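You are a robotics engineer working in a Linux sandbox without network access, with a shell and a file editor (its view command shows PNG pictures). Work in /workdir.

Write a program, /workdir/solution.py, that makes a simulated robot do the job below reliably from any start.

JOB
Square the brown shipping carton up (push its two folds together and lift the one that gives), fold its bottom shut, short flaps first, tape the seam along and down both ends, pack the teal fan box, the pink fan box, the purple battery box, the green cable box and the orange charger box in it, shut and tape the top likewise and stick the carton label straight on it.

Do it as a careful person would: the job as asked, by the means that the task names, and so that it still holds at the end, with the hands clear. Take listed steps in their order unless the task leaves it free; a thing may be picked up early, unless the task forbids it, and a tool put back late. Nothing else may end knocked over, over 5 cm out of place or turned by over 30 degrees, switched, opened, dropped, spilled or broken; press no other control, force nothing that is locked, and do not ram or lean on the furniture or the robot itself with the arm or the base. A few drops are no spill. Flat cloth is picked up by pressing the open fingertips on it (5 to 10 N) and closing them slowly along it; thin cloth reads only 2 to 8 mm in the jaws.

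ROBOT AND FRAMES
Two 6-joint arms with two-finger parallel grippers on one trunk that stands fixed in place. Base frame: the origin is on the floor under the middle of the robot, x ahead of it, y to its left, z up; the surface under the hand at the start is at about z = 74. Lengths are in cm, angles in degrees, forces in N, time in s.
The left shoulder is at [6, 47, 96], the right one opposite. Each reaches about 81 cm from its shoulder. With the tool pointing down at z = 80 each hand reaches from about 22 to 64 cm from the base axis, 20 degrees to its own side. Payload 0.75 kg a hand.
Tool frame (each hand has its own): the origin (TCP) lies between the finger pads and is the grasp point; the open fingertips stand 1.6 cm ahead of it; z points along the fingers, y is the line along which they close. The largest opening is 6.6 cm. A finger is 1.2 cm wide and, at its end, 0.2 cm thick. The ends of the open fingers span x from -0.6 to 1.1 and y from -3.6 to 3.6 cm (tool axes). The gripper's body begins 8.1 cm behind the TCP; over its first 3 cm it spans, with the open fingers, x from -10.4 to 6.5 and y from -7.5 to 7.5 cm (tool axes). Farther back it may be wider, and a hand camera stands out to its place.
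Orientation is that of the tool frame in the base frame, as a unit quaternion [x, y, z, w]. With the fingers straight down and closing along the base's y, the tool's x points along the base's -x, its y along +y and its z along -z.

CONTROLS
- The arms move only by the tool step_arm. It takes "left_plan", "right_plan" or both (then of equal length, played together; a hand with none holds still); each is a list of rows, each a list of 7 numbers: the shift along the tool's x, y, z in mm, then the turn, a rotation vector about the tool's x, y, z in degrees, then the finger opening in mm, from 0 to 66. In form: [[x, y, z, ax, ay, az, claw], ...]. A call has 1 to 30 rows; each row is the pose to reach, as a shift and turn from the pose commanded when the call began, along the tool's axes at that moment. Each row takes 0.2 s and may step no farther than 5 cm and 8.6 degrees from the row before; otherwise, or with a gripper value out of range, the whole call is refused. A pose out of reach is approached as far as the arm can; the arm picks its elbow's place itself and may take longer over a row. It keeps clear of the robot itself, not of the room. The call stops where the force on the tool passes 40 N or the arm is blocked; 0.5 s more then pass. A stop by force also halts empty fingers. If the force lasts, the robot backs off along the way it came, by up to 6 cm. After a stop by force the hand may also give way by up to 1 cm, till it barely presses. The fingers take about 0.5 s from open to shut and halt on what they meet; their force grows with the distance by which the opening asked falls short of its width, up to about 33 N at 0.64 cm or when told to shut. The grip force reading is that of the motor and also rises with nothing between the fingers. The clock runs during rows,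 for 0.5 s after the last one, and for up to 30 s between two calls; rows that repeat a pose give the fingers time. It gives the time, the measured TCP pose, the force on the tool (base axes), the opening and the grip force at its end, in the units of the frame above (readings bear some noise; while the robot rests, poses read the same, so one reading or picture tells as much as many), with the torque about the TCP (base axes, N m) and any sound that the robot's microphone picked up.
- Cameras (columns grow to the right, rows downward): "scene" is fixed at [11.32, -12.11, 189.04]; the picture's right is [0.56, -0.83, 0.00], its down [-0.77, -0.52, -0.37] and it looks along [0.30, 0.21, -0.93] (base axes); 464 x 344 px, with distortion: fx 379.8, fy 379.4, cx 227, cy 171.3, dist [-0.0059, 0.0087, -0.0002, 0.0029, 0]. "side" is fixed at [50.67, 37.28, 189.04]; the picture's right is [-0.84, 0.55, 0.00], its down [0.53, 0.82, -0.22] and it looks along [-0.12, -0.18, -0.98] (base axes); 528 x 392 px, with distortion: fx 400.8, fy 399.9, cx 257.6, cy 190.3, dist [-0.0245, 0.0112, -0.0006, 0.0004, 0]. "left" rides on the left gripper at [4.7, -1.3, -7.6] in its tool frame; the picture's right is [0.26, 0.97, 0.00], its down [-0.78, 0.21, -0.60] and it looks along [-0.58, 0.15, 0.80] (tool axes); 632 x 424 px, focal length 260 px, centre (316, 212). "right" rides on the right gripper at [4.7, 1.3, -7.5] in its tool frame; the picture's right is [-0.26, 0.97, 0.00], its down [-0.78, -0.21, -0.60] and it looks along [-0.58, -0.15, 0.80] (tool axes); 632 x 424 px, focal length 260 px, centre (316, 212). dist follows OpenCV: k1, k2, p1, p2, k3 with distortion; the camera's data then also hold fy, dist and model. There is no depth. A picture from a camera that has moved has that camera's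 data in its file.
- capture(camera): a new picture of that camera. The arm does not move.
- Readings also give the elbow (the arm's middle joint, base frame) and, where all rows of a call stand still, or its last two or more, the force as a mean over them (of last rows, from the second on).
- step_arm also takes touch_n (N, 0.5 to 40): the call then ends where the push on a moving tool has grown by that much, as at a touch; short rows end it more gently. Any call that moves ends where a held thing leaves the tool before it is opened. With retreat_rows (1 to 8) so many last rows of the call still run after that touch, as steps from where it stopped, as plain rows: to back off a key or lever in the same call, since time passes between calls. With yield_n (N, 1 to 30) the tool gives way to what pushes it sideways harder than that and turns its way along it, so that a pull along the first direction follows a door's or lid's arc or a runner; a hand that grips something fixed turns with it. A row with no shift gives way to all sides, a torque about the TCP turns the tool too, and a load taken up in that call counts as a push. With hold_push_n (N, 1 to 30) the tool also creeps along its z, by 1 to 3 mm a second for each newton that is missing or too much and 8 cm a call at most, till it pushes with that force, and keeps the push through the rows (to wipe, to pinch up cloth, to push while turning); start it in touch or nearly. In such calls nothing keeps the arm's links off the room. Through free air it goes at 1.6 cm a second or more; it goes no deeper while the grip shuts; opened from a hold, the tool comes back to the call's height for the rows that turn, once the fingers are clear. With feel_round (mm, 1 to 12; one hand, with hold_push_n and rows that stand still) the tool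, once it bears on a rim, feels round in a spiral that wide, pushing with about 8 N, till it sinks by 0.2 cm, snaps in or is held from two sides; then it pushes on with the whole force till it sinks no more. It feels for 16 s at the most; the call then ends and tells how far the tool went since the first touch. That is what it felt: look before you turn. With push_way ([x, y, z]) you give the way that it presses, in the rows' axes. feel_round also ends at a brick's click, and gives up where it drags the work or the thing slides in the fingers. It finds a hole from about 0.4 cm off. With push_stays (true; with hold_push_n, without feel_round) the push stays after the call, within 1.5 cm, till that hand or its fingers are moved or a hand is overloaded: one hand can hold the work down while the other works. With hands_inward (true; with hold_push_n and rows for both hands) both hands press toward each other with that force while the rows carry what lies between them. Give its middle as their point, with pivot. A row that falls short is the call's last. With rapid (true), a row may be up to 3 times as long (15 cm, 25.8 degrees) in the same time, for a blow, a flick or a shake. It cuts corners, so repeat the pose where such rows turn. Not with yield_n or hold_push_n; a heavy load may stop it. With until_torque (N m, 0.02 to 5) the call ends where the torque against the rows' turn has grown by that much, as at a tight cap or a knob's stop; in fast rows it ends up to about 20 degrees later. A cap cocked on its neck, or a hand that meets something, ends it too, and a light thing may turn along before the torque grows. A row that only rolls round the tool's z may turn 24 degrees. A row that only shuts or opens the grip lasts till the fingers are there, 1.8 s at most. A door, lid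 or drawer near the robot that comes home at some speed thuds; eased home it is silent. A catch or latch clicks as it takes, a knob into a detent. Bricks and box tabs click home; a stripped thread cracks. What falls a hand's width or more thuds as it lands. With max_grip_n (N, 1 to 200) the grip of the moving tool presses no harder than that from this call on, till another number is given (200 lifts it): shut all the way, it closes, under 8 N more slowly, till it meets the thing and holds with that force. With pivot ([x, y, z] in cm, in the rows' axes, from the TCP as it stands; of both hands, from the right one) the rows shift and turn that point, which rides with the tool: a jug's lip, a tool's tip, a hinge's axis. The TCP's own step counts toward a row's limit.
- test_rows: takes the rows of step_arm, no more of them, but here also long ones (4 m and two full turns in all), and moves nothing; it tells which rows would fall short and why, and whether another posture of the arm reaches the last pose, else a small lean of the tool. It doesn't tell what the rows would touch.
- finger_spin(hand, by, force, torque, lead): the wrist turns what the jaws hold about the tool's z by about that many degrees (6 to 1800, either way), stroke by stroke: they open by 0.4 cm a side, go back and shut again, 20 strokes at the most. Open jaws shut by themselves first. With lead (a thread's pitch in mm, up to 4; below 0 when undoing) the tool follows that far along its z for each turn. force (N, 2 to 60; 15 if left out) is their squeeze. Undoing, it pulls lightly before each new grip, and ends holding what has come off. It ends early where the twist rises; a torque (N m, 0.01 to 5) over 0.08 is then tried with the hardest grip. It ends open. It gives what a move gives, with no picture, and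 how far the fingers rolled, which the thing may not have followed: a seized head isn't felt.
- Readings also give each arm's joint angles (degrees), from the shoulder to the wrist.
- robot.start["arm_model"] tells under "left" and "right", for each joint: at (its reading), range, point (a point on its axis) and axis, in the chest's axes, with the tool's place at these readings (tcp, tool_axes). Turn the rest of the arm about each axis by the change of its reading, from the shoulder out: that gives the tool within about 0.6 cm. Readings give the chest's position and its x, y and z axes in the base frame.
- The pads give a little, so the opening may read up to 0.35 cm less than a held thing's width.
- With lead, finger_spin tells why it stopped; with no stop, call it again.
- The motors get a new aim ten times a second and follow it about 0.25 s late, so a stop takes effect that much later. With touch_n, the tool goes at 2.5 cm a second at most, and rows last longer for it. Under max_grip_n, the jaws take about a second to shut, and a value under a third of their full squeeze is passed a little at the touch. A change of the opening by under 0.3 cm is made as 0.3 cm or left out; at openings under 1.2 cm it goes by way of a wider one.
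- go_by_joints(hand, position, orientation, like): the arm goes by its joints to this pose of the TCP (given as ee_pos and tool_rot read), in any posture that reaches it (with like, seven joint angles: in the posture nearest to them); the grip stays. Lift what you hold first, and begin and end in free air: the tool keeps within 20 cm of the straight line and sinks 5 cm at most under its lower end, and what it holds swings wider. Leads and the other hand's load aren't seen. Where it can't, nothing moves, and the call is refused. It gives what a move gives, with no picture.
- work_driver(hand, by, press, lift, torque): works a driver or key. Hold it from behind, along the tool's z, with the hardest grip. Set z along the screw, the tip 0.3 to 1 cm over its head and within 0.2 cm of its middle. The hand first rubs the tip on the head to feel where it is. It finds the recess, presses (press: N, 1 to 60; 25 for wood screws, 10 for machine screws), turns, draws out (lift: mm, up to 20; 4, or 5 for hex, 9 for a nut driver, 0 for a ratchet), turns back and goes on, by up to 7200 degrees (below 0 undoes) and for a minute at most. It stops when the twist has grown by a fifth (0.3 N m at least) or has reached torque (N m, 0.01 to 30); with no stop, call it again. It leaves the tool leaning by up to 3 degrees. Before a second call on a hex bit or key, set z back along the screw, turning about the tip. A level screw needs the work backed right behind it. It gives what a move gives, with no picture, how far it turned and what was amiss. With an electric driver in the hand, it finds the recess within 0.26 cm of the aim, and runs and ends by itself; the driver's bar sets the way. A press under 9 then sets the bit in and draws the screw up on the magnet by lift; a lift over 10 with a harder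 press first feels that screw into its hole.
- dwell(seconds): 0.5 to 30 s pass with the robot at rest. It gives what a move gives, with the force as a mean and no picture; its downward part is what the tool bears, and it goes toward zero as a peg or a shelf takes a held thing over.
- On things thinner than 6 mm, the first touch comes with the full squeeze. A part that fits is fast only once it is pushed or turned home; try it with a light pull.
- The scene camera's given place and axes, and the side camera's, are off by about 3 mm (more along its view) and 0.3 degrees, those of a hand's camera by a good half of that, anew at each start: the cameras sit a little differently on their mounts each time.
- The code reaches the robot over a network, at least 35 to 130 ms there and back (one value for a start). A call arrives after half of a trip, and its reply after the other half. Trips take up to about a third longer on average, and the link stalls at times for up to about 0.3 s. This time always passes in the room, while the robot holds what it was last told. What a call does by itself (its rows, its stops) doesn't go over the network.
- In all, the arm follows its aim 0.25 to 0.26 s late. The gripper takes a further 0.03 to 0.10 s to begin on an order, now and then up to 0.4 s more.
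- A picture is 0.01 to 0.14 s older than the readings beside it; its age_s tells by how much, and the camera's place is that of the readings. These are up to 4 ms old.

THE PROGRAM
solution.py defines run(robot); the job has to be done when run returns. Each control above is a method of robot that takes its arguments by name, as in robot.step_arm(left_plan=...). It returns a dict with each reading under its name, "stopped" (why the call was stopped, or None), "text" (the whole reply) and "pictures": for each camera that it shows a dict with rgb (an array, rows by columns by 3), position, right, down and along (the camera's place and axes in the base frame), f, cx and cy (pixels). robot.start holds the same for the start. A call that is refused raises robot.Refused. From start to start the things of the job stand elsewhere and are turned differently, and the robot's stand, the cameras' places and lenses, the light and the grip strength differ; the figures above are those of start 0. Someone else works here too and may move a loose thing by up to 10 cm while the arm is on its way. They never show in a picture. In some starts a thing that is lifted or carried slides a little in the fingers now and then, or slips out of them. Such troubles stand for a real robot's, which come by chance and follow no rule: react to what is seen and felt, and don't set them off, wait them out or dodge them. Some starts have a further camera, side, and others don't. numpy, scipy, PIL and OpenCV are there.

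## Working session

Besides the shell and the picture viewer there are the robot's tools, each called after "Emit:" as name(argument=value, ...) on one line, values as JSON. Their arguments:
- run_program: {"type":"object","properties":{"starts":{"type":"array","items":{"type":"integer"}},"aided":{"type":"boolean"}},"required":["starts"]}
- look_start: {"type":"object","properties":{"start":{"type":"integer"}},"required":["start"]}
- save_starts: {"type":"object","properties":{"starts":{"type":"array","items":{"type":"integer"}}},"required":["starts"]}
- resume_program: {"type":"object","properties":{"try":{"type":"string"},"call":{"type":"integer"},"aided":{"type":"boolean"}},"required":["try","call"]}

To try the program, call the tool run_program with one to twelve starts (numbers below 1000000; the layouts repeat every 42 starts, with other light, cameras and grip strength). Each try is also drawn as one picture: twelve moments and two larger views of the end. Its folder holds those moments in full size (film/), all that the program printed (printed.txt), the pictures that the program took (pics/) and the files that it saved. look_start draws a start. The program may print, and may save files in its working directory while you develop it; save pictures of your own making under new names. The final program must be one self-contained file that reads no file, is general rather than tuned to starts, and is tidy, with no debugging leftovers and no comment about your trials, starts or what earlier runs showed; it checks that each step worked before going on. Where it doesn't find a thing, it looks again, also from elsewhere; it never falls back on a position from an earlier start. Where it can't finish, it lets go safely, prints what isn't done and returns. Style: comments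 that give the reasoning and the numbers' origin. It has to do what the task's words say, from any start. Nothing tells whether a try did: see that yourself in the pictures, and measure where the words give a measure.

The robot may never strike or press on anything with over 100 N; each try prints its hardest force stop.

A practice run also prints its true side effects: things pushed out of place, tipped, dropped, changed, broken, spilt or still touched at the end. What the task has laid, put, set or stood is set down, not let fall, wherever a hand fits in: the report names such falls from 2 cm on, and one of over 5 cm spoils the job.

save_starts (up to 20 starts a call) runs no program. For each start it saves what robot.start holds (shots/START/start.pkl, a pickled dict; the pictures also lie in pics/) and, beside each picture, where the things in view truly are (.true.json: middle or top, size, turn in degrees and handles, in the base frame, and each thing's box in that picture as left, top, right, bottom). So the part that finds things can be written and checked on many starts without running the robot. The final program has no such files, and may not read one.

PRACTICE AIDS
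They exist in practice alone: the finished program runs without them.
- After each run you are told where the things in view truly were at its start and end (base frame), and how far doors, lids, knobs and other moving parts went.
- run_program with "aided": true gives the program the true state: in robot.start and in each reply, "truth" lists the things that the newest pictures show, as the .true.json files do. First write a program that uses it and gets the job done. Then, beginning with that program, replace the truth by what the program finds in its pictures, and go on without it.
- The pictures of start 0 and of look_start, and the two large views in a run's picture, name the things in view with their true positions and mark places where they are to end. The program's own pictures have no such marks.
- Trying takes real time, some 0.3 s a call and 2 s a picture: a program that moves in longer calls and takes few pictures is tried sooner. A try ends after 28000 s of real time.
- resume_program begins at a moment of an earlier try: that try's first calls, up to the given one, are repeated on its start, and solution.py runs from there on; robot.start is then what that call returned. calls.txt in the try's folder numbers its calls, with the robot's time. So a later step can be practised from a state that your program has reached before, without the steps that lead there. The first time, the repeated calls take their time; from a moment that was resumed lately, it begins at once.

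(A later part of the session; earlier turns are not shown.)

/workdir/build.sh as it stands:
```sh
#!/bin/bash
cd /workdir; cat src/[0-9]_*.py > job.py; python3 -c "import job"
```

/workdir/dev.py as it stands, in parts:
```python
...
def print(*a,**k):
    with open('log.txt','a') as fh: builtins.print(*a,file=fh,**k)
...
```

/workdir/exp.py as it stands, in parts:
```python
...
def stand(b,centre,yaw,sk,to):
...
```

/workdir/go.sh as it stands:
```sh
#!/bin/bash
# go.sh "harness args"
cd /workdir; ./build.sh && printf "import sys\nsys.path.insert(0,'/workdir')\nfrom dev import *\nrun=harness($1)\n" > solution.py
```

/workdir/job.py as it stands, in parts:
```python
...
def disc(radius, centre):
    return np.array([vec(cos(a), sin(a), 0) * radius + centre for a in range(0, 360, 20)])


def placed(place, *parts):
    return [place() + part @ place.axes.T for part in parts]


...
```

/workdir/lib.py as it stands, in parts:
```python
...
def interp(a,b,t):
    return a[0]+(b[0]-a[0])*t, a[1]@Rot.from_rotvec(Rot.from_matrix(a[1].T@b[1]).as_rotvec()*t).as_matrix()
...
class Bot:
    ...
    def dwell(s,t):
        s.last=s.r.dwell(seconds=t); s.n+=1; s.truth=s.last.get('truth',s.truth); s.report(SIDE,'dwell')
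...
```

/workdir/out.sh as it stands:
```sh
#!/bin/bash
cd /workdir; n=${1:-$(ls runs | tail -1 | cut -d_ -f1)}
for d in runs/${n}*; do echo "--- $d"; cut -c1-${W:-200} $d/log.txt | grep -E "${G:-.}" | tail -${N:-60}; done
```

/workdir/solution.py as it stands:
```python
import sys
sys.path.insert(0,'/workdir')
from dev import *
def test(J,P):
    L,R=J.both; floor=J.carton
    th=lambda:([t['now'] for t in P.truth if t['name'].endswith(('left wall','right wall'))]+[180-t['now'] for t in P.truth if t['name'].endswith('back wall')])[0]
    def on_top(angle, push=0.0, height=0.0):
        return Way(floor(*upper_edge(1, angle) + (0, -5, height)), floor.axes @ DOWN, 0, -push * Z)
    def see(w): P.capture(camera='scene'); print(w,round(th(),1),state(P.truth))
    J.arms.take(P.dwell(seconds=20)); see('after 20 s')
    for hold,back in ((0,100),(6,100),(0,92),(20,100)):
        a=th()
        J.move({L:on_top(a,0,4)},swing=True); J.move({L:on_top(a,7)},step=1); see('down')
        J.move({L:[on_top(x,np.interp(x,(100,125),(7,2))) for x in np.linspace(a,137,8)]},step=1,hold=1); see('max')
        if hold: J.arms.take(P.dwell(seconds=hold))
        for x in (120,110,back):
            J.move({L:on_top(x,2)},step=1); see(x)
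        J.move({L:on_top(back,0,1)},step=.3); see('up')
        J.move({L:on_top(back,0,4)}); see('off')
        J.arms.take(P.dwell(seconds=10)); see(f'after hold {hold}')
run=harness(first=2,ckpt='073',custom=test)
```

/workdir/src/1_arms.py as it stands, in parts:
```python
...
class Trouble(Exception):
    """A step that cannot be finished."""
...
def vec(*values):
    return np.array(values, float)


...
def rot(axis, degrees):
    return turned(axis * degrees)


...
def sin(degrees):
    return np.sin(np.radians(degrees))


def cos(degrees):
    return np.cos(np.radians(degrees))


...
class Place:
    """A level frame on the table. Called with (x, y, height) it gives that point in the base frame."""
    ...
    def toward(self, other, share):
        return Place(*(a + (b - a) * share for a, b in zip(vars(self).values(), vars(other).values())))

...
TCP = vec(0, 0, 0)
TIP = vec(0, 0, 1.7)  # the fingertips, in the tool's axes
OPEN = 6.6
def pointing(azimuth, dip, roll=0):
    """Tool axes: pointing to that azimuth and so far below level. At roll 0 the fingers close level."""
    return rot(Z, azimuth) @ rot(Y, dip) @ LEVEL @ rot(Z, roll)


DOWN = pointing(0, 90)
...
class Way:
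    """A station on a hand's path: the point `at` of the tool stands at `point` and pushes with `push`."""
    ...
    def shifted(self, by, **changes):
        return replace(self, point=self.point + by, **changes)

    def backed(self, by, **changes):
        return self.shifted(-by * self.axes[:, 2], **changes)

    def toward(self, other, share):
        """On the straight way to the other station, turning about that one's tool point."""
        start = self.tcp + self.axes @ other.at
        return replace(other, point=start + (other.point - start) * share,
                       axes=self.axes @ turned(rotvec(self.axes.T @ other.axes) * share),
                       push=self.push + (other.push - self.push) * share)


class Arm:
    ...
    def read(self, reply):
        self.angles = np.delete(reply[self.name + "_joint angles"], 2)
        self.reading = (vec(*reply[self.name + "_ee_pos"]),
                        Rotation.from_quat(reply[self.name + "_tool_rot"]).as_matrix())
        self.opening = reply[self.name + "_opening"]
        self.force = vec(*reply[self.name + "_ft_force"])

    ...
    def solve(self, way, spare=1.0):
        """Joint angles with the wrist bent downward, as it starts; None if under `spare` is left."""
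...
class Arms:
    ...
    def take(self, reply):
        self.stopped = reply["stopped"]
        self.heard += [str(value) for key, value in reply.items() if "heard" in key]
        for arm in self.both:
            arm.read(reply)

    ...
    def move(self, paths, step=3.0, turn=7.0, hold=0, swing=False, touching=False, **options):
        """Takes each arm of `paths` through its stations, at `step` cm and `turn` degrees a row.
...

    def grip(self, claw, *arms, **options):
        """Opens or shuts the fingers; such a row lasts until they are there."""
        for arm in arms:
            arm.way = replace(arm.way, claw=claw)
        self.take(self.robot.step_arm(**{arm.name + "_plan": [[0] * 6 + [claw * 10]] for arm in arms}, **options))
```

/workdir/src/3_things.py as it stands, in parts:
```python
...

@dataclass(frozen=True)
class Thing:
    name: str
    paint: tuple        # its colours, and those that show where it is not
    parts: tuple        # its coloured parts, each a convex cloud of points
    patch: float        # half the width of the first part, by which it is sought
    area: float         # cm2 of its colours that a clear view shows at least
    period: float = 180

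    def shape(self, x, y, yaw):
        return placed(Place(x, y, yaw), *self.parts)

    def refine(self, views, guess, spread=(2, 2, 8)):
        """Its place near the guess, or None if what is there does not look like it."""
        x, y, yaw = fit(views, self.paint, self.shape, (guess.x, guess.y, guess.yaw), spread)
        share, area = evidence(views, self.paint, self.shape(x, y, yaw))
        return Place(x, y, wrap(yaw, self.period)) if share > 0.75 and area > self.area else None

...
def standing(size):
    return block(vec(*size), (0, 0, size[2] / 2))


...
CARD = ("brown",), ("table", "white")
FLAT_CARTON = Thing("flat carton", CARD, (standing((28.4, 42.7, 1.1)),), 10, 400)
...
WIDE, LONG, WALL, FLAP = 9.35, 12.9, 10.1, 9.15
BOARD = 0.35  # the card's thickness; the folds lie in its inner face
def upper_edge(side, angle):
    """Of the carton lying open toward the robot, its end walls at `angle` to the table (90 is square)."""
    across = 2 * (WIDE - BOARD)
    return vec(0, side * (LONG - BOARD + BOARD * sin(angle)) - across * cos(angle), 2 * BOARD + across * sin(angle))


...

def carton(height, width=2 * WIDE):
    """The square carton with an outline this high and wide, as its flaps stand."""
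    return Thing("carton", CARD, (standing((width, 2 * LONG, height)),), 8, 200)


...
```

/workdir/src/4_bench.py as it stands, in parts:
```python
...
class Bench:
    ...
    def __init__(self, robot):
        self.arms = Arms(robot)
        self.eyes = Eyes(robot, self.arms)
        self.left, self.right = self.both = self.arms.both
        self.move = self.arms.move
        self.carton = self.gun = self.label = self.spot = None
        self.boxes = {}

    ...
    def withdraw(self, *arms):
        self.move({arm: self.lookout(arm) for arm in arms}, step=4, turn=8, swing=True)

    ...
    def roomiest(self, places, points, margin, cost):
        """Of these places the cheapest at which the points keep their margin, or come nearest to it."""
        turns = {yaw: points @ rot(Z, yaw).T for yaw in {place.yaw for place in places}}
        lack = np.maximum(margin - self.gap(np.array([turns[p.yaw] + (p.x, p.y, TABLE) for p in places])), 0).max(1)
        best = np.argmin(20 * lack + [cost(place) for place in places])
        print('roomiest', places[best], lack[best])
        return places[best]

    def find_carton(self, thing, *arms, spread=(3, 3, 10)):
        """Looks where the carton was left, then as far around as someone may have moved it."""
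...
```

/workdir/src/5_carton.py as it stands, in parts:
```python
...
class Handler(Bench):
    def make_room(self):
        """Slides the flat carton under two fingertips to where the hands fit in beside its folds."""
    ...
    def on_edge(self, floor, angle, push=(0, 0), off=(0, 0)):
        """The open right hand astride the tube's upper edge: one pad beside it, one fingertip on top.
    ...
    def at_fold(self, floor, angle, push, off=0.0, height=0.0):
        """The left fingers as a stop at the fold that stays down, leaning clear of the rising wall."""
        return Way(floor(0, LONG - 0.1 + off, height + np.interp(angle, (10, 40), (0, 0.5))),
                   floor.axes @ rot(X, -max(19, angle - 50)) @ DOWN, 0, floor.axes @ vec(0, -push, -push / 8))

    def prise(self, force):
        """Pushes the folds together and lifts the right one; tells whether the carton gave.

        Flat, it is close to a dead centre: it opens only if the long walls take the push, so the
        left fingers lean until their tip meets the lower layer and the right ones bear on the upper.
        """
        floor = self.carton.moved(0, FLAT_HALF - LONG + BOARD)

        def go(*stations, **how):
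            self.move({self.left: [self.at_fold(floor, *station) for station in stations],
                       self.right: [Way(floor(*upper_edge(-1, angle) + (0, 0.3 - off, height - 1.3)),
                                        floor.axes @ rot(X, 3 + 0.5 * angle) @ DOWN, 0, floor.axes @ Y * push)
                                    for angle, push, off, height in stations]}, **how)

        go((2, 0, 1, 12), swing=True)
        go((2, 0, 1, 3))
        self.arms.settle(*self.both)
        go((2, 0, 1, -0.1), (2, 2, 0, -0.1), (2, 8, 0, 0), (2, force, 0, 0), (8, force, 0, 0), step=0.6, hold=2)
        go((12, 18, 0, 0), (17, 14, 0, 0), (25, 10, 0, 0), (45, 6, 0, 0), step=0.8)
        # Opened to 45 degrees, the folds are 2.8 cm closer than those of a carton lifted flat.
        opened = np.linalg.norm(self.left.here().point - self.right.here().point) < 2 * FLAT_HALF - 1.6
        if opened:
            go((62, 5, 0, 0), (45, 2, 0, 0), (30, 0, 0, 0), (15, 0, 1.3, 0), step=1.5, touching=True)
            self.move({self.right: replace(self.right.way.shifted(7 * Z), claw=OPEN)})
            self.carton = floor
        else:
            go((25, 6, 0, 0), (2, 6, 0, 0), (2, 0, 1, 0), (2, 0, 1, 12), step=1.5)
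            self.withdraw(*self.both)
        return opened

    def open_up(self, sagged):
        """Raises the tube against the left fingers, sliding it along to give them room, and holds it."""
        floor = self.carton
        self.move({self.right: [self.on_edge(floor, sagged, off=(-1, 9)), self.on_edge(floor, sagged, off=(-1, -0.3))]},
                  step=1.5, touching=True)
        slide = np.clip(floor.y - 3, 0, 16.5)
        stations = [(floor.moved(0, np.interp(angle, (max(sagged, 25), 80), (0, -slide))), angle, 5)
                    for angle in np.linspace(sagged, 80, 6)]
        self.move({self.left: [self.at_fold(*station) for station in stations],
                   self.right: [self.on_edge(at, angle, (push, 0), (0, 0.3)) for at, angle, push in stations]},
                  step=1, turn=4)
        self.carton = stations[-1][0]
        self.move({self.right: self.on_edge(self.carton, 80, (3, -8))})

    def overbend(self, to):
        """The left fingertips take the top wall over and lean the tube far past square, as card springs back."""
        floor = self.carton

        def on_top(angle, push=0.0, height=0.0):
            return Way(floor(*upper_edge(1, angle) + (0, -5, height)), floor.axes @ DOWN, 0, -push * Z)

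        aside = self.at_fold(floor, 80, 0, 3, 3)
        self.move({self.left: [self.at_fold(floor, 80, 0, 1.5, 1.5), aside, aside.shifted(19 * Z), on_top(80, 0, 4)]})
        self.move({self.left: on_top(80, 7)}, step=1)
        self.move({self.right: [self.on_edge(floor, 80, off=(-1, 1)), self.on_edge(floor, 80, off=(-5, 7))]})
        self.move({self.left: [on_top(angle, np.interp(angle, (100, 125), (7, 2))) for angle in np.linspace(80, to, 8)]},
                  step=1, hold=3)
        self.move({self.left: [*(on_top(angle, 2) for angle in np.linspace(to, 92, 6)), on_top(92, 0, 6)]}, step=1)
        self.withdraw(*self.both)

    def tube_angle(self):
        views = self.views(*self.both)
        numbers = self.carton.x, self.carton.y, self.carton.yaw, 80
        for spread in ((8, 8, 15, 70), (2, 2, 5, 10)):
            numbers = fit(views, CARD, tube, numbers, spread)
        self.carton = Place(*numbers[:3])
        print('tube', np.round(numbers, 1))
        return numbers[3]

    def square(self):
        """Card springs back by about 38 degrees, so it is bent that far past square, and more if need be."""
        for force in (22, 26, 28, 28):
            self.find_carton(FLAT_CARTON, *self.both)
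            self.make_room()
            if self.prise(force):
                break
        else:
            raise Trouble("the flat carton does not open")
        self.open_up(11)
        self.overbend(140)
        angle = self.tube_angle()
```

```bash
cd /workdir; ./out.sh
```

```text
--- runs/074_start13
after 20 s 72.4 C[33.4 5.0 74.2]-86/0 bw108 lw72 rw72
down 71.9 C[33.4 5.0 74.2]-86/0 bw108 lw72 rw72
max 135.0 C[33.4 5.0 74.3]-87/1 bw45 ftf1 lw135
120 119.4 C[33.4 4.9 74.2]-87/0 bw61 ftf1 lw119
110 109.7 C[33.4 4.9 74.2]-87/0 bw70 ftf1 lw110
100 99.4 C[33.4 4.9 74.2]-87/0 bw81 lw99 rw99
up 83.2 C[33.4 4.9 74.2]-87/0 bw97 ftf1 lw83
off 80.7 C[33.4 4.9 74.2]-87/0 bw99 lw81
after hold 0 80.2 C[33.4 4.9 74.2]-87/0 bw100 lw80
down 79.0 C[33.4 4.9 74.2]-87/0 bw101 lw79 rw79
max 135.0 C[33.5 4.8 74.2]-87/0 bw45 ftf1 lw135
120 118.9 C[33.5 4.5 74.2]-87/0 bw61 ftf1 lw119
110 108.8 C[33.5 4.5 74.2]-87/0 bw71 ftf1 lw109
100 97.6 C[33.5 4.5 74.2]-87/0 bw82 ftf1 lw98
up 94.3 C[33.5 4.5 74.2]-87/0 bw86 ftf1 lw94
off 94.0 C[33.5 4.5 74.2]-87/0 bw86 lw94 rw94
after hold 6 94.0 C[33.5 4.5 74.2]-87/0 bw86 lw94 rw94
down 93.8 C[33.5 4.5 74.2]-87/0 bw86 lw94 rw94
max 134.8 C[33.5 4.4 74.2]-87/0 bw45 ftf1 lw135
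120 119.0 C[33.6 4.2 74.2]-87/0 bw61 ftf1 lw119
110 108.5 C[33.6 4.2 74.2]-87/0 bw72 ftf1 lw108
92 94.0 C[33.6 4.2 74.2]-87/0 bw86 lw94 rw94
up 94.0 C[33.6 4.2 74.2]-87/0 bw86 lw94 rw94
off 94.0 C[33.6 4.2 74.2]-87/0 bw86 lw94 rw94
after hold 0 94.0 C[33.6 4.2 74.2]-87/0 bw86 lw94 rw94
down 93.6 C[33.6 4.2 74.2]-87/0 bw86 lw94 rw94
max 135.0 C[33.5 4.2 74.2]-88/0 bw45 ftf1 lw135
120 118.9 C[33.6 3.9 74.2]-87/0 bw61 ftf1 lw119
110 108.9 C[33.6 3.9 74.2]-87/0 bw71 ftf1 lw109
100 98.3 C[33.6 3.9 74.2]-87/0 bw82 ftf1 lw98
up 95.5 C[33.6 3.9 74.2]-87/0 bw84 ftf1 lw96
off 95.2 C[33.6 3.9 74.2]-87/0 bw85 lw95 rw95
after hold 20 95.2 C[33.6 3.9 74.2]-87/0 bw85 lw95 rw95
```

```bash
cd /workdir; cut -c1-170 runs/050*/printed.txt | grep -vE '^ *T ' | head -40; tail -12 runs/049*/solution.py
```

```text
#1  R p[31.3 -16.7 111.8] e[-0.1 -0.4 1.7] r[3 -2 -0] F[1 -2 8] op 2.2/33
    {'heard': 'rip'}
  roller cmd [31.22 -3.58 91.18] read [31.78 -3.14 93.48] 45 true (array([32.06, -1.22, 94.55]), 40.5, 88.0)
#3  R p[31.4 -21.7 111.3] e[-0.4 0.4 1.4] r[3 -2 0] F[3 3 7] op 2.3/32
    {'heard': 'rip'}
  roller cmd [31.8  -9.88 90.57] read [31.81 -8.48 92.68] 46 true (array([32.17, -5.82, 94.43]), 39.1, 88.0)
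#5  R p[31.4 -29.4 109.7] e[-0.1 0.3 1.0] r[2 -1 0] F[2 2 4] op 2.3/33
    {'heard': 'rip, rip'}
  roller cmd [ 31.36 -15.89  90.51] read [ 31.67 -14.81  92.08] 42 true (array([ 32.47, -11.76,  94.51]), 33.7, 87.0)
#7  R p[31.1 -33.1 108.1] e[-0.2 -0.2 0.4] r[1 -1 0] F[0 0 0] op 2.3/33
    {'heard': 'rip'}
  roller cmd [ 31.19 -17.23  91.01] read [ 31.41 -17.19  91.7 ] 38 true (array([ 32.52, -14.13,  94.66]), 28.6, 87.0)
#9  R p[31.0 -36.2 106.7] e[-0.3 -0.4 -0.0] r[0 -1 0] F[1 -0 -3] op 2.2/33
  roller cmd [ 31.27 -18.38  91.94] read [ 31.17 -18.81  91.93] 32 true (array([ 32.23, -17.74,  92.8 ]), 30.7, 88.0)
#11  R p[30.9 -35.7 104.6] e[-0.3 -0.5 -0.0] r[0 -1 0] F[-0 -1 -2] op 2.2/33
  roller cmd [ 30.99 -17.51  90.15] read [ 30.88 -17.98  90.17] 31 true (array([ 32.14, -16.98,  90.93]), 29.9, 88.0)
#13  R p[31.1 -33.7 104.7] e[0.1 -1.3 -0.3] r[-0 -0 -1] F[3 -8 -2] op 2.3/33
    {'heard': 'rip'}
  roller cmd [ 30.59 -14.3   91.14] read [ 31.11 -15.65  90.72] 30 true (array([ 32.06, -15.96,  89.91]), 33.8, 89.0)
#15  R p[31.1 -33.6 100.1] e[0.1 -1.2 0.0] r[-0 -1 -1] F[0 -11 2] op 2.3/33
    {'heard': 'rip'}
  roller cmd [ 30.57 -14.32  86.13] read [ 31.3  -15.62  86.02] 30 true (array([ 32.41, -16.01,  85.27]), 34.0, 88.0)
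#17  R p[31.5 -29.0 104.5] e[0.6 -2.1 -0.6] r[-1 -1 -2] F[1 -14 -1] op 2.3/33
  roller cmd [ 30.51 -13.68  86.51] read [ 31.78 -16.05  85.75] 47 true (array([ 32.08, -16.88,  84.74]), 51.7, 89.0)
#19  R p[31.9 -23.8 108.7] e[1.2 -2.8 0.6] r[-0 -3 -3] F[-3 -20 10] op 2.3/33
  roller cmd [ 30.23 -13.58  86.48] read [ 32.86 -16.59  87.03] 63 true (array([ 32.22, -18.47,  85.84]), 69.2, 87.0)
#21  R p[31.6 -24.9 107.0] e[0.3 -1.0 0.5] r[0 -1 -1] F[1 -4 3] op 2.3/33
  roller cmd [ 31.19 -17.46  84.56] read [ 32.18 -18.34  85.1 ] 65 true (array([ 31.8 , -20.13,  84.04]), 70.6, 90.0)
#23  R p[31.4 -30.0 106.5] e[0.1 -0.4 -0.3] r[0 -0 -0] F[5 3 -3] op 2.3/33
    {'heard': 'snap'}
  roller cmd [ 31.3 -23.   85. ] read [ 31.55 -23.32  84.72] 65 true (array([ 31.39, -24.82,  83.74]), 69.8, 92.0)
        b.shot(*cams,name=n); b.flaps(); b.show('tape'); print('  roller',roller_of(b))
    x=31.9
    b.move(right=gun_push(b,vec(x,-2,94.2),45,[0,0,-6]),step=0.8,hold=1); peek('a')
    b.move(right=gun_push(b,vec(x,-7,94.2),45,[0,-2,-6]),step=1); peek('b')
    b.move(right=gun_push(b,vec(x,-13,94.2),35,[0,-2,-6]),step=1); peek('c')
    E=vec(x,-14.4,93.2)
    way=[gun_push(b,E+1.0*vec(0,-np.sin(a),np.cos(a)),25,4*vec(0,np.sin(a),-np.cos(a))+2*vec(0,-np.cos(a),-np.sin(a))) for a in np.radians([0,30,60,90])]
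    b.move(right=way,step=0.7,turn=4); peek('d')
    b.move(right=gun_push(b,E+vec(0,-1,-7),25,[0,4,-2]),step=1); peek('e')
    b.move(right=gun_push(b,E+vec(0,-1,-7),45,[0,4,-2]),step=1.5,turn=4); peek('f')
    b.move(right=gun_push(b,E+vec(0,-1.5,-7.5),62,[0,4,-2]),step=1.5,turn=4); peek('g')
    b.move(right=gun_push(b,E+vec(0,-7,-7.5),62,[0,0,0]),step=1.5,turn=4); peek('h',('side','scene','right'))
```

```bash
cd /workdir; python3 - <<'E'
p='src/3_things.py'; s=open(p).read()
s=s.replace("    period: float = 180\n","    period: float = 180\n    share: float = 0.75  # of the outline that has its colours at least\n")
s=s.replace("if share > 0.75 and area","if share > self.share and area")
old=s[s.index('def carton('):s.index('@dataclass(frozen=True)\nclass Block')]
new='''def carton(height, share=0.75):
    """The square carton with an outline this high, as its flaps stand."""
    return Thing("carton", CARD, (standing((2 * WIDE, 2 * LONG, height)),), 8, 200, share=share)


'''
s=s.replace(old,new); open(p,'w').write(s)
p='src/5_carton.py'; s=open(p).read()
old=s[s.index('    def open_up('):s.index('        slide = np.clip')]
new='''    def open_up(self, sagged):
        """Raises the tube against the left fingers, sliding it along to give them room, and holds it."""
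        floor = self.carton
        for height, swing in ((9, True), (-0.2, False)):
            self.move({self.left: self.at_fold(floor, sagged, 0, 0.8, height),
                       self.right: self.on_edge(floor, sagged, off=(-1, height))}, step=2, swing=swing, touching=not swing)
'''
s=s.replace(old,new)
old=s[s.index('    def overbend('):s.index('    def tube_angle(')]
new='''        aside = self.at_fold(self.carton, 80, 0, 3, 3)
        self.move({self.left: [self.at_fold(self.carton, 80, 0, 1.5, 1.5), aside, aside.shifted(19 * Z)]})

    def overbend(self, start):
        """The left fingertips lean the tube over to the folds' limit of 135 degrees and let the card set.

        Held there for some seconds, it springs back by just the 45 degrees to square.
        """
        def on_top(angle, push=0.0, height=0.0):
            return Way(self.carton(*upper_edge(1, angle) + (0, -5, height)), self.carton.axes @ DOWN, 0, -push * Z)

        self.move({self.left: on_top(start, 0, 4)}, swing=True)
        self.move({self.left: on_top(start, 7)}, step=1)
        if self.right.way.push.any():
            self.move({self.right: [self.on_edge(self.carton, start, off=off) for off in ((-1, 1), (-5, 7))]})
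        self.move({self.left: [on_top(a, np.interp(a, (100, 125), (7, 2))) for a in np.linspace(start, 137, 8)]}, step=1)
        self.arms.wait(6)
        self.move({self.left: [*(on_top(a, 2) for a in np.linspace(135, 93, 6)), on_top(93, 0, 1), on_top(93, 0, 6)]}, step=1)
        self.withdraw(*self.both)

'''
s=s.replace('\n'+old,new)
old=s[s.index('    def square('):]
new='''    def square(self):
        for force in (22, 26, 28, 28):
            self.find_carton(FLAT_CARTON, *self.both)
            self.make_room()
            if self.prise(force):
                break
        else:
            raise Trouble("the flat carton does not open")
        self.angle = 11
        for _ in range(4):
            if self.angle < 65:
                self.open_up(self.angle)
            self.overbend(80 if self.angle < 65 else self.angle)
            self.find_tube()
            if abs(self.angle - 90) < 9:
                return
        raise Trouble("the carton does not stay square")

    def on_flap_edge(self, arm, place, foot, pitch, height, claw, back=0.0, angle=90):
        """A hand at the short flap that faces the robot while the carton lies; at a pitch of 90 it stands.

        `foot` is how far the carton reaches from its walls' middle to the end that it will stand on.
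        The hands are nearly level and high on the flaps: so they pass over the robot's base plate
        at first, and are still within reach at the end.
        """
        frame, skew = place.axes @ rot(Y, pitch), rot(X, angle - 90)
        middle = place(0, 0, WIDE * cos(pitch) + foot * sin(pitch) + height)
        point = vec(2.6 - WALL / 2 - FLAP, arm.side * (LONG - BOARD / 2), -WIDE) + skew @ Z * (WIDE + 6.6)
        return Way(middle + frame @ point, frame @ skew @ pointing(0, 4), claw, at=TCP).backed(back)

    def choose_spot(self, foot):
        """Where the standing carton is worked on: well on the table, in reach and with room to turn it."""
        def cost(place):
            beyond = self.right.solve(self.on_flap_edge(self.right, place, foot, 90, 0.5, 0)) is None
            return 0.3 * abs(place.y - 4) + 0.4 * place.x + 6 * max(self.near + 10.2 - place.x, 0) + 100 * beyond

        self.spot = self.roomiest([Place(x, y) for x in np.arange(34, 45, 0.5) for y in np.arange(-4, 14, 0.5)],
                                  np.r_[disc(16.2, (0, 0, 0.5)), disc(17.5, (0, 0, 6))], 0.5, cost)

    def stand_up(self, foot):
        """Pinches the short flaps of the lying carton and tips it, near side up, onto the spot."""
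        start = self.carton

        def go(*stations, **how):
            self.move({arm: [self.on_flap_edge(arm, place, foot, *rest) for place, *rest in stations]
                       for arm in self.both}, **how)

        go((start, 0, 8, 5, 6, self.angle), swing=True)
        go((start, 0, 0, 5, 6, self.angle))
        go((start, 0, 0, 5, 0, self.angle), step=1.5)
        self.arms.grip(0, *self.both)
        go((start, 0, 1.5, 0), *((start.toward(self.spot, pitch / 90), pitch, np.interp(pitch, (75, 90), (1.5, 0.4)), 0)
                                 for pitch in range(10, 91, 10)), step=2, turn=6)
        go((self.spot, 90, -0.3, 0), step=0.4, hold=2, touching=True)
        self.arms.grip(4, *self.both)
        self.move({arm: [replace(arm.way.shifted(vec(-4, 0, 0.5)), axes=pointing(0, 80)),
                         replace(arm.way.shifted(vec(-6, 0, 6)), axes=pointing(0, 65))] for arm in self.both}, step=2)
        self.withdraw(*self.both)
        self.carton = self.spot

    def stand_on_head(self):
        self.choose_spot(WALL / 2 + FLAP)
        self.stand_up(WALL / 2 + FLAP)
        self.find_carton(carton(WALL + 2 * FLAP, 0.4), *self.both)
'''
s=s.replace(old,new)
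old=s[s.index('    def tube_angle('):s.index('    def square(')]
new='''    def find_tube(self):
        views = self.views(*self.both)
        numbers = self.carton.x, self.carton.y, self.carton.yaw, 80
        for spread in ((8, 8, 15, 70), (2, 2, 5, 10)):
            numbers = fit(views, CARD, tube, numbers, spread)
        self.carton, self.angle = Place(*numbers[:3]), numbers[3]
        print('tube', np.round(numbers, 1))

'''
s=s.replace(old,new)
s=s.replace("""            self.move({self.right: replace(self.right.way.shifted(7 * Z), claw=OPEN)})
""","""            self.move({self.right: self.right.way.shifted(7 * Z)})
""")
open(p,'w').write(s)
p='src/1_arms.py'; s=open(p).read()
s=s.replace('''    def grip(self''','''    def wait(self, seconds):
        self.take(self.robot.dwell(seconds=seconds))

    def grip(self''')
open(p,'w').write(s)
p='src/4_bench.py'; s=open(p).read()
s=s.replace("self.carton = self.gun = self.label = self.spot = None","self.carton = self.angle = self.spot = self.gun = self.label = None")
open(p,'w').write(s)
E
cat > src/6_flaps.py <<'E'


# ---------------------------------------------------------------------------------------------
# Folding the flaps
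# ---------------------------------------------------------------------------------------------

def on_flap(hinge, inward, angle, radius, off):
    """The point `off` outside a flap that is folded in by `angle` from upright."""
    return hinge + radius * (sin(angle) * inward + cos(angle) * Z) + off * (sin(angle) * Z - cos(angle) * inward)


class Folder(Handler):
    """`rim` is the height of the long flaps' folds; those of the short ones lie a card's thickness lower."""

    def tip(self, point, azimuth, dip, roll=0, claw=0.0, down=0.0):
        """A hand in the carton's frame. Of an open one the finger on the tool's +y side is placed."""
        return Way(self.carton(*point), self.carton.axes @ pointing(azimuth, dip, roll), claw, -down * Z,
                   vec(0, claw / 2, TIP[2]))

    def crease_short_flaps(self, rim, to):
        """Folds both in at once, so that the pushes cancel, and holds them past level to set."""
        def station(arm, angle, radius=6.5, off=0.5):
            point = on_flap(vec(0, arm.side * (LONG - BOARD), rim - BOARD), -arm.side * Y, angle, radius, off)
            return self.tip(point, -90 * arm.side, np.interp(angle, (70, 120), (50, 78)))

        self.move({arm: station(arm, 0, 13, 3.5) for arm in self.both}, swing=True)
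        self.move({arm: [station(arm, 0, 7, 3.5), *(station(arm, a) for a in np.linspace(0, to, 10))]
                   for arm in self.both}, step=1.5, touching=True)
        self.arms.wait(4)
        self.move({arm: [station(arm, 90, 6, 1), station(arm, 90, 4.5, 6)] for arm in self.both}, step=2)

    def fold_long_flaps(self, rim):
        """Ends with the left fingertips on both long flaps, astride the seam.

        The short flaps spring up by some 25 degrees and would jam the long ones. So each hand holds
        one down, and the left hand's free finger folds the near long flap over them.
        """
        left, right = self.both

        def on_short(height, down=0.0):
            return self.tip((4, 4.5 - LONG, rim + height), 90, 30, down=down)

        def astride(x, height, roll, claw=OPEN, deep=4.2, down=0.0):
            return self.tip((x, LONG - BOARD - deep, rim + height), -90, 30, -roll, claw, down)

        self.move({right: [on_short(7), on_short(7), on_short(5)],
                   left: [astride(-4.5, 9, 0, 0, -3), astride(-4.5, 7, 0, deep=-3), astride(-4.5, 4.5, 0, deep=2)]})
        self.move({right: on_short(-0.6, 4), left: astride(-4.5, -0.5, 0, down=4)}, step=1.2, hold=1)
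        self.move({left: [astride(x, -0.5, roll, claw, down=4) for x, roll, claw in (
            (-4, 30, OPEN), (-2.4, 60, OPEN), (-1, 85, OPEN), (-1, 85, 5.8), (-1, 85, 5), (-1, 85, 4.2))]}, step=0.8, turn=6)
        self.move({left: [astride(x, height, roll, claw, down=down) for x, height, roll, claw, down in (
            (0, -0.5, 70, 4.2, 4), (1, -0.5, 50, 4.6, 4), (1.8, -0.5, 30, 5.4, 5), (2.5, -0.2, 10, 6, 7), (2.5, 0, 0, 6, 9))]},
            step=0.6, turn=6)
        on_near = self.tip((-3.8, -7, rim + BOARD), 45, 62)
        self.move({right: [on_short(3), self.tip((1, -9, rim + 4), 90, 62), on_near.shifted(4 * Z),
                           replace(on_near, push=-10 * Z)]}, step=1.5)
        self.move({left: [astride(2.5, 2, 0), astride(2.5, 7, 0, deep=-3)]}, step=2)

        def behind(angle, y, radius=7.0, down=0.0):
            return self.tip(on_flap(vec(WIDE - BOARD, y, rim), -X, angle, radius, 0.5), -90, 48, claw=OPEN, down=down)

        self.move({left: [behind(30, 18, 9), behind(-20, 17), behind(-20, 7)]}, step=2)
        self.move({left: [*(behind(a, 7, np.interp(a, (50, 90), (7, 5.8))) for a in range(-10, 81, 15)),
                          behind(90, 7, 5.7, 12)]}, step=1.2)
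        self.move({right: [on_near.shifted(2 * Z), on_near.shifted(3 * Z).backed(9)]}, step=2)
E
cat > src/9_run.py <<'E'


class Job(Folder):

    def shut_bottom(self):
        self.crease_short_flaps(19.05, 125)
        self.fold_long_flaps(19.05)

    def steps(self):
        return [("finding the things", self.survey),
                ("squaring the carton", self.square),
                ("standing it bottom up", self.stand_on_head),
                ("folding the bottom shut", self.shut_bottom)]
E
./go.sh "first=1,last=3,ckpt='071',peek=(2,3),cams=('scene',)"
```

```text
(no output)
```

Emit:
resume_program(try="071_start13", call=26, aided=true)

```text
start 13: the program ran to its end; ended at 190 s after 88 calls; force stops 0; side effects: set carton is still touched; set carton left bottom is still touched; set carton back bottom is still touched; set carton front bottom is still touched; picture: runs/075_start13/film.png
truly, at the start (base frame, cm): brown shipping carton middle [31.7, 21.4, 74.2], turned -85.0 degrees; teal fan box middle [54.3, 35.9, 77.3], turned 176.0 degrees; brown shipping carton inside top [27.3, 21.0, 83.3], turned -85.0 degrees; pink fan box middle [52.5, 50.7, 77.3], turned -108.0 degrees; purple battery box middle [24.6, 47.3, 75.2], turned 79.0 degrees; green cable box middle [35.6, 38.8, 75.2], turned -166.0 degrees; orange charger box middle [32.9, 48.0, 75.7], turned -128.0 degrees; carton label middle [59.6, -34.6, 81.5], turned -96.0 degrees; brown shipping carton back wall middle [33.1, 3.4, 75.2], turned to 178.0 degrees (shut 90.0, open 0.0); brown shipping carton back bottom flap middle [23.5, 2.7, 75.2], turned to 0.0 degrees (shut 90.0, open 0.0); brown shipping carton right wall middle [33.4, -0.1, 74.5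], turned to 2.0 degrees (shut 90.0, open 0.0); brown shipping carton right bottom flap middle [24.2, -0.8, 74.5], turned to -0.0 degrees (shut 90.0, open 0.0); brown shipping carton back top flap middle [42.7, 4.2, 75.2], turned to 0.0 degrees (shut 90.0, open 0.0); brown shipping carton right top flap middle [42.6, 0.7, 74.5], turned to -0.0 degrees (shut 90.0, open 0.0); brown shipping carton front bottom flap middle [22.1, 20.6, 74.2], turned to 0.0 degrees (shut 90.0, open 0.0); brown shipping carton left wall middle [31.4, 24.9, 74.9], turned to 2.0 degrees (shut 90.0, open 0.0)
truly, at the end (base frame, cm): brown shipping carton middle [20.3, 10.7, 87.7], turned -104.0 degrees; teal fan box middle [54.7, 35.8, 77.3], turned 177.0 degrees; brown shipping carton inside top [28.9, 8.5, 92.7], turned -104.0 degrees; pink fan box middle [52.5, 50.7, 77.3], turned -108.0 degrees; purple battery box middle [24.6, 47.3, 75.2], turned 79.0 degrees; green cable box middle [35.6, 38.8, 75.2], turned -166.0 degrees; orange charger box middle [32.9, 48.0, 75.7], turned -128.0 degrees; carton label middle [59.6, -34.6, 81.5], turned -96.0 degrees; brown shipping carton left bottom flap middle [30.7, 16.1, 92.3], turned to 97.6 degrees (shut 90.0, open 0.0); brown shipping carton back bottom flap middle [38.4, 5.5, 98.4], turned to -14.5 degrees (shut 90.0, open 0.0); brown shipping carton left wall middle [32.2, 20.4, 88.3], turned to 87.8 degrees (shut 90.0, open 0.0); brown shipping carton back wall middle [37.9, 5.6, 88.8], turned to 92.2 degrees (shut 90.0, open 0.0); brown shipping carton front bottom flap middle [24.2, 9.7, 94.0], turned to 77.9 degrees (shut 90.0, open 0.0); brown shipping carton right bottom flap middle [27.0, 0.3, 93.0], turned to 88.7 degrees (shut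 90.0, open 0.0); brown shipping carton left top flap middle [32.7, 20.3, 79.0], turned to 0.0 degrees (shut 90.0, open 0.0); brown shipping carton right wall middle [26.0, -4.2, 88.3], turned to 87.8 degrees (shut 90.0, open 0.0)
truly, parts that move: brown shipping carton back wall turns from 90 (shut) to 0 (open) degrees: 178 at the start, 45 to 178 on the way, 92.2 at the end; brown shipping carton back bottom flap turns from 90 (shut) to 0 (open) degrees: 0 at the start, -14.5 to 0 on the way, -14.5 at the end; brown shipping carton right wall turns from 90 (shut) to 0 (open) degrees: 2 at the start, 2 to 135 on the way, 87.8 at the end; brown shipping carton right bottom flap turns from 90 (shut) to 0 (open) degrees: -0 at the start, -1.1 to 137 on the way, 88.7 at the end; brown shipping carton back top flap turns from 90 (shut) to 0 (open) degrees: 0 at the start, 0 to 0 on the way, 0 at the end; brown shipping carton right top flap turns from 90 (shut) to 0 (open) degrees: -0 at the start, -0 to 2.3 on the way, 2.3 at the end; brown shipping carton front bottom flap turns from 90 (shut) to 0 (open) degrees: 0 at the start, -0.9 to 77.9 on the way, 77.9 at the end; brown shipping carton left wall turns from 90 (shut) to 0 (open) degrees: 2 at the start, 2 to 135 on the way, 87.8 at the end
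```

```bash
cd /workdir; ./out.sh
```

```text
--- runs/075_start13
roomiest Place(x=np.float64(32.55016452230962), y=np.float64(12.172256794538614), yaw=np.float64(4.836028124755103)) 0.0
tube [33.3  7.8  4.4 19.8]
tube [33.6  3.2  2.2 90.4]
== 1 squaring the carton: call 68 t=125 cpu=1 carton 33.6 3.2 2 | C[33.9 3.4 74.2]-87/0 bw89 lw91 rw91
roomiest Place(x=np.float64(34.0), y=np.float64(4.0), yaw=0.0) 0.0
#70 go:1011 L e[-0.0 0.1 -0.3] F[0 1 2] o5.0 R e[0.0 -0.1 -0.4] F[2 -0 1] o5.0 | C[33.9 3.4 74.2]-87/0 bw89 lw91 rw91
#72 go:1011 L e[-0.0 -0.0 0.1] F[0 3 1] o5.0 R e[0.0 -0.0 -0.0] F[2 -2 1] o5.0 | C[33.9 3.4 74.2]-87/0 bw89 lw91 rw91
#74 go:1011 L e[0.1 -0.1 -0.1] F[-0 -3 -4] o5.0 R e[0.2 0.1 -0.1] F[-2 -0 2] o5.0 | C[33.9 3.4 74.2]-87/0 bw89 lw91 rw91
#76 stand_up:1017 L e[0.1 -0.2 -0.1] F[-1 -3 1] o0.2 R e[0.2 0.2 -0.1] F[-2 1 4] o0.2 | C[33.9 3.4 74.2]-86/0 bw90 lbf-1 lw90 rw90
#78 go:1011 L e[-0.3 -0.1 0.0] F[-2 0 2] o0.2 R e[-0.4 0.2 0.0] F[-5 -3 -2] o0.2 | C[24.5 4.0 87.9]-90/88 bw89 fbf-1 lbf-1 lw91 rbf-1 rw91
#80 go:1011 L e[0.1 -0.0 0.3] F[3 -3 14] o0.2 R e[-0.1 0.2 0.3] F[4 6 5] o0.2 | C[24.6 4.0 87.9]-90/89 bw89 fbf-1 lbf-1 lw91 rbf-1 rw91
#82 stand_up:1021 L e[-0.0 0.2 -0.4] F[0 1 1] o4.0 R e[0.2 -0.2 0.1] F[2 1 1] o4.0 | C[24.7 4.1 88.1]-90/90 bw89 fbf-1 lbf-1 lw91 rbf-1 rw91
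#84 stand_up:1022 L e[-0.0 -0.2 -0.3] F[3 -5 2] o4.0 R e[0.2 0.1 -0.3] F[2 5 2] o4.0 | C[24.7 4.1 88.1]-90/90 bw89 fbf-1 lbf-1 lw91 rbf-1 rw91
== 2 standing it bottom up: call 89 t=148 cpu=0 carton 33.8 4.1 -1 | C[24.7 4.1 88.1]-90/90 fbf-1 lbf-1 lw91 rbf-1 rw91
#91 crease_short_flaps:1056 L e[-0.3 0.3 -0.5] F[-3 2 -1] o0.0 R e[0.1 -0.3 -0.4] F[-2 -2 -1] o0.0 | C[24.7 4.1 88.1]-90/90 bw89 fbf-1 lbf-1 lw91 rbf-1 rw91
#93 crease_short_flaps:1057 L e[1.7 1.1 -0.1] F[-2 17 2] o0.0 R e[1.7 -1.0 0.3] F[-3 -18 3] o0.0 | C[25.1 4.3 88.1]-90/90 bw90 lbf136 lw90 rbf132 rw90
#96 crease_short_flaps:1060 L e[-0.0 -0.1 -0.4] F[0 -0 -2] o0.0 R e[-0.1 0.2 -0.4] F[1 1 -2] o0.0 | C[24.7 4.3 88.1]-90/90 bw89 fbf-1 lbf81 lw91 rbf78 rw91
#98 fold_long_flaps:1076 R e[0.1 0.1 0.5] F[0 1 3] o0.0 L e[0.1 -0.1 0.1] F[-2 2 -0] o6.6 | C[24.7 4.3 88.1]-90/90 bw89 fbf-1 lbf81 lw91 rbf78 rw91
#100 fold_long_flaps:1078 R e[0.0 0.0 -0.2] F[-0 2 6] o0.0 L e[0.0 -0.0 0.1] F[1 -1 4] o6.6 | C[24.7 4.3 88.1]-90/90 bw89 fbf-1 lbf105 lw91 rbf110 rw91
#102 fold_long_flaps:1079 L e[-0.4 -1.0 0.8] F[-3 -3 10] o4.4 | C[29.6 3.9 88.1]-88/90 bw92 fbf32 lbf89 lw88 rbf109 rw88
#104 fold_long_flaps:1081 L e[-0.4 -0.2 -0.7] F[1 -3 6] o5.9 | C[32.2 4.4 88.1]-95/90 bw89 fbf14 lbf110 lw91 rbf109 rw91
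#106 fold_long_flaps:1085 R e[1.4 -0.4 1.6] F[1 -8 32] o0.0 | C[28.2 8.6 88.1]-108/90 fbf23 ftf4 lbf106 lw88 rbf78 rw88
#108 fold_long_flaps:1087 L e[0.2 0.1 0.3] F[3 -1 -2] o6.6 | C[27.0 9.0 88.0]-108/89 bbf-1 bw92 fbf24 lbf106 lw88 rbf79 rw88
#110 fold_long_flaps:1092 L e[-0.3 -0.1 -0.5] F[-5 2 -0] o6.6 | C[26.7 9.1 87.9]-108/89 bbf-1 bw92 fbf27 lbf106 lw88 rbf80 rw88
#112 fold_long_flaps:1093 L e[2.1 0.5 2.2] F[7 -1 28] o6.2 | C[22.5 9.6 87.4]-103/79 bbf-11 bw92 fbf68 lbf90 lw88 rbf137 rtf2 rw88
#114 fold_long_flaps:1095 R e[-0.3 0.0 -0.3] F[1 1 -2] o0.0 | C[20.3 10.7 87.7]-104/86 bbf-14 bw92 fbf78 lbf98 lw88 rbf89 rw88
== 3 folding the bottom shut: call 114 t=190 cpu=0 carton 33.8 4.1 -1 | C[20.3 10.7 87.7]-104/86 bbf-14 bw92 fbf78 lbf98 lw88 rbf89 rw88
```

View /workdir/runs/075_start13/peek0.png

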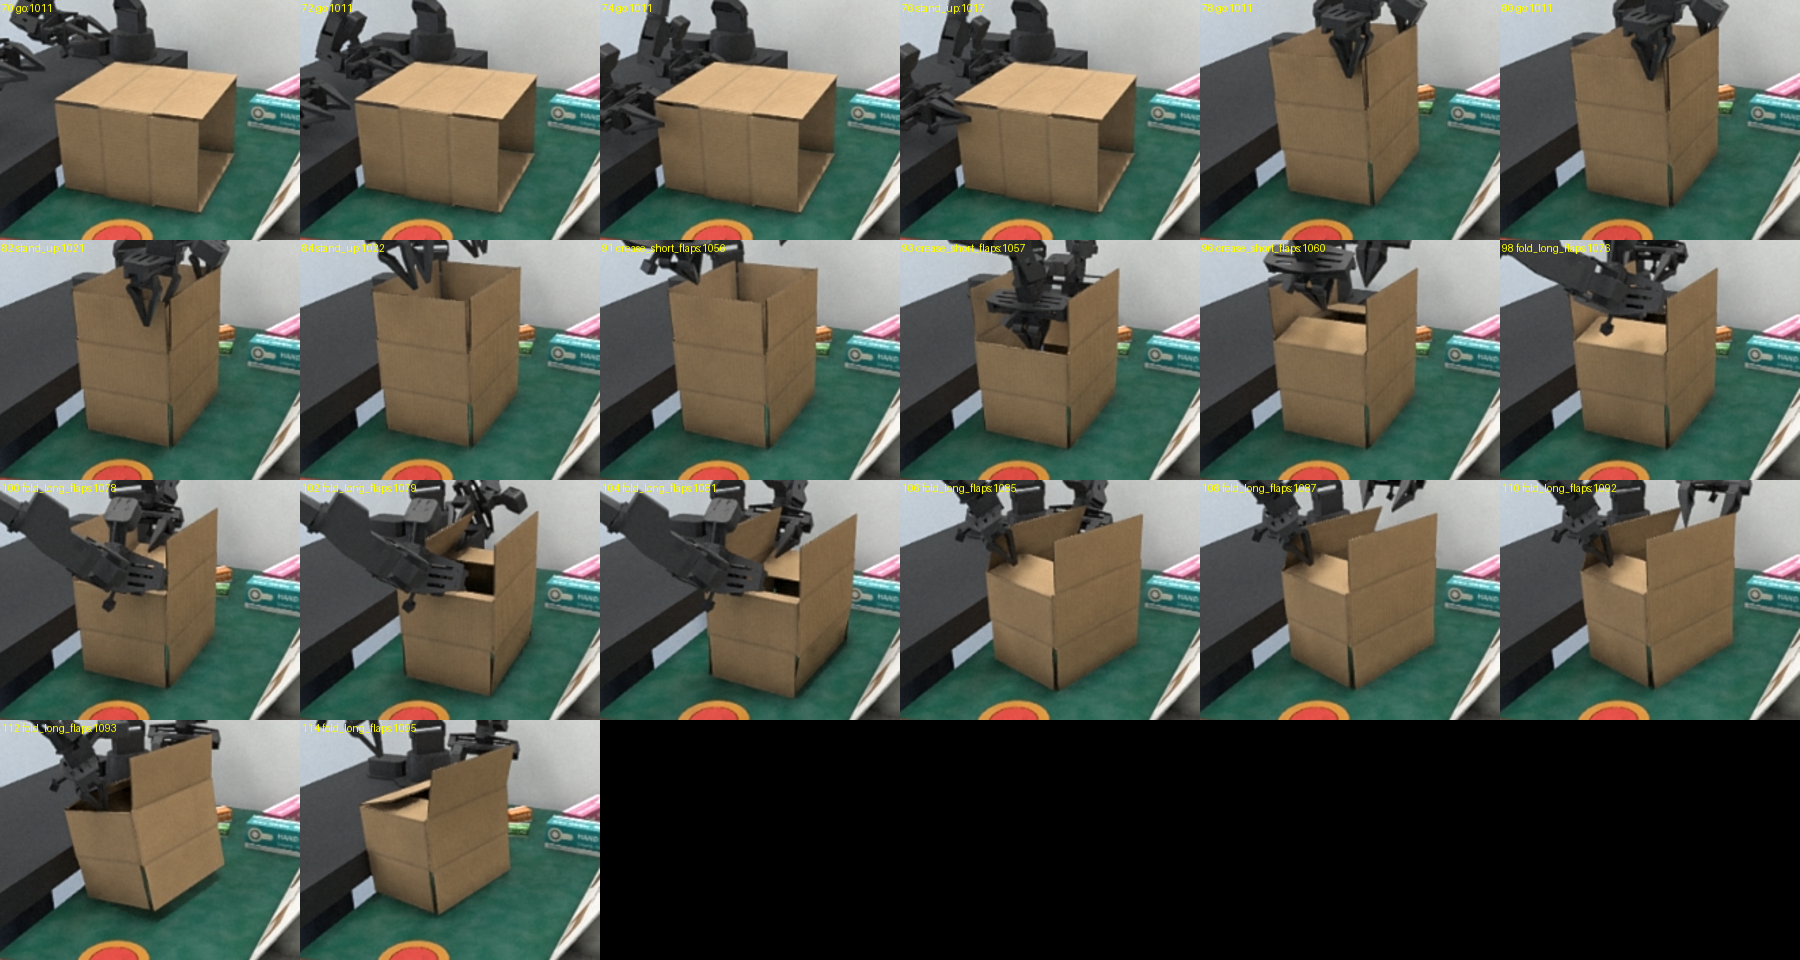

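```bash
cd /workdir; grep -l shut_long3 runs/*/solution.py; d=$(grep -l shut_long3 runs/*/solution.py | tail -1 | xargs dirname); cut -c1-200 $d/printed.txt | tail -32
```

```text
runs/041_start13/solution.py
runs/042_start13/solution.py
runs/043_start13/solution.py
runs/044_start13/solution.py
runs/045_start13/solution.py
runs/046_start13/solution.py
runs/047_start13/solution.py
    T C [21.7, -1.8, 88.1] -90/90 bbf -0.3 bw 91.3 fbf 0.1 lbf 51.0 lw 88.7 rbf 54.0 rw 88.7
#2  L p[22.8 11.0 99.5] e[-0.2 0.5 0.6] r[-1 -1 -0] F[-1 3 0] op 6.6/0 R p[34.8 -11.4 101.2] e[-0.1 -0.1 1.2] r[1 -1 -0] F[1 -1 2] op 0.0/26
#3  L p[23.4 8.2 93.8] e[0.5 -0.5 2.4] r[-3 -5 -1] F[-3 6 14] op 6.6/0 R p[34.8 -11.2 92.5] e[0.3 0.4 1.8] r[2 -2 0] F[-0 -1 8] op 0.0/26
    T C [22.0, -1.8, 88.1] -90/90 bbf -0.3 bw 91.4 fbf 0.1 lbf 110.6 lw 88.6 rbf 106.3 rw 88.6
#5  L p[28.5 6.4 96.5] e[-0.8 -0.6 2.4] r[-3 -3 -2] F[-5 4 14] op 6.5/0
    T C [22.3, -2.1, 88.1] -90/90 bbf -0.3 bw 90.4 fbf 53.0 lbf 95.9 lw 89.6 rbf 106.2 rw 89.6
#7  L p[28.9 6.5 95.5] e[-0.5 -1.1 2.4] r[-3 -1 -1] F[1 -6 11] op 4.1/0
    T C [22.3, -2.1, 88.1] -90/90 bbf -0.3 bw 90.5 fbf 67.2 lbf 95.7 lw 89.5 rbf 106.2 rw 89.5
#9  L p[29.6 7.2 96.0] e[-0.5 -0.8 1.8] r[-2 -0 -0] F[0 -3 7] op 5.6/2
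    T C [22.5, -1.7, 88.1] -91/90 bbf -0.3 bw 90.6 fbf 62.9 lbf 88.5 lw 89.4 rbf 106.4 rw 89.4
#11  L p[30.7 7.8 94.8] e[0.6 -0.9 3.3] r[-4 0 2] F[1 -1 18] op 6.0/0
    T C [22.5, -1.7, 88.1] -91/90 bbf -0.3 bw 90.6 fbf 90.3 lbf 90.0 lw 89.4 rbf 106.4 rw 89.4
#13  R p[27.0 -9.7 95.4] e[1.0 0.2 3.0] r[3 -3 -0] F[-1 -7 22] op 0.0/27
    T C [22.9, -1.7, 88.1] -91/90 bbf -0.3 bw 90.6 fbf 90.3 lbf 90.0 lw 89.4 rbf 90.0 rw 89.4
#15  L p[30.6 14.8 101.9] e[0.0 -0.1 0.5] r[-1 -1 0] F[3 -2 -1] op 6.6/0
#17  L p[41.0 3.7 101.6] e[-0.3 0.2 1.0] r[-1 -0 -0] F[-4 3 -1] op 6.6/0
    T C [23.0, -1.6, 88.1] -91/90 bbf -0.3 bw 90.8 fbf 90.3 lbf 90.0 lw 89.2 rbf 90.0 rw 89.2
#19  L p[32.7 4.0 95.0] e[0.8 -0.2 2.4] r[-3 -3 -0] F[3 -3 8] op 6.6/1
    T C [22.5, -1.4, 88.1] -91/90 bbf 85.6 bw 90.8 fbf 90.3 lbf 90.0 lw 89.2 rbf 90.0 rw 89.2
#21  R p[23.5 -12.8 107.9] e[0.0 -0.3 -0.4] r[-0 -1 -0] F[1 1 -3] op 6.6/0
    T C [22.3, -1.4, 88.1] -91/90 bbf 88.2 btf 1.1 bw 90.8 fbf 89.5 lbf 89.7 lw 89.2 rbf 89.7
```

```bash
cd /workdir; python3 - <<'E'
p='src/6_flaps.py'; s=open(p).read()
s=s.replace("np.interp(angle, (70, 120), (50, 78)))","56)")
s=s.replace("def crease_short_flaps(self, rim, to):","def crease_short_flaps(self, rim):").replace("np.linspace(0, to, 10)","np.linspace(0, 106, 10)")
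old=s[s.index("        self.move({right: [on_short(7)"):s.index("        on_near = ")]
new='''        self.move({right: [on_short(7), on_short(7), on_short(5)],
                   left: [astride(-6, 9, 0, 0, -3), astride(-6, 7, 0, deep=-3), astride(-6, 4.5, 0, deep=2)]})
        # The fingers also bear on the end walls' rims; that holds the light carton in its place.
        self.move({right: [on_short(-0.8), on_short(-1.1, 10)], left: [astride(-6, -0.8, 0), astride(-6, -1.1, 0, down=10)]},
                  step=1.2, hold=1)
        self.move({left: [astride(x, height, roll, claw, down=10) for x, height, roll, claw in (
            (-6, -0.9, 30, OPEN), (-6, -0.6, 60, OPEN), (-5, -0.4, 85, OPEN), (-1, -0.4, 85, OPEN),
            (-1, -0.4, 85, 5.8), (-1, -0.4, 85, 5), (-1, -0.4, 85, 4.2))]}, step=0.8, turn=6)
        self.move({left: [astride(x, height, roll, claw, down=10) for x, height, roll, claw in (
            (0, -0.4, 70, 4.2), (1, -0.4, 50, 4.6), (1.8, -0.4, 30, 5.4), (2.5, 0, 10, 6), (2.5, 0.3, 0, 6))]},
            step=0.6, turn=6)
'''
s=s.replace(old,new); open(p,'w').write(s)
p='src/9_run.py'; s=open(p).read()
s=s.replace("19.05, 125","19.05"); open(p,'w').write(s)
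E
./go.sh "first=1,last=3,ckpt='071',peek=(3,),log=(1,),cams=('scene',)"
```

```text
(no output)
```

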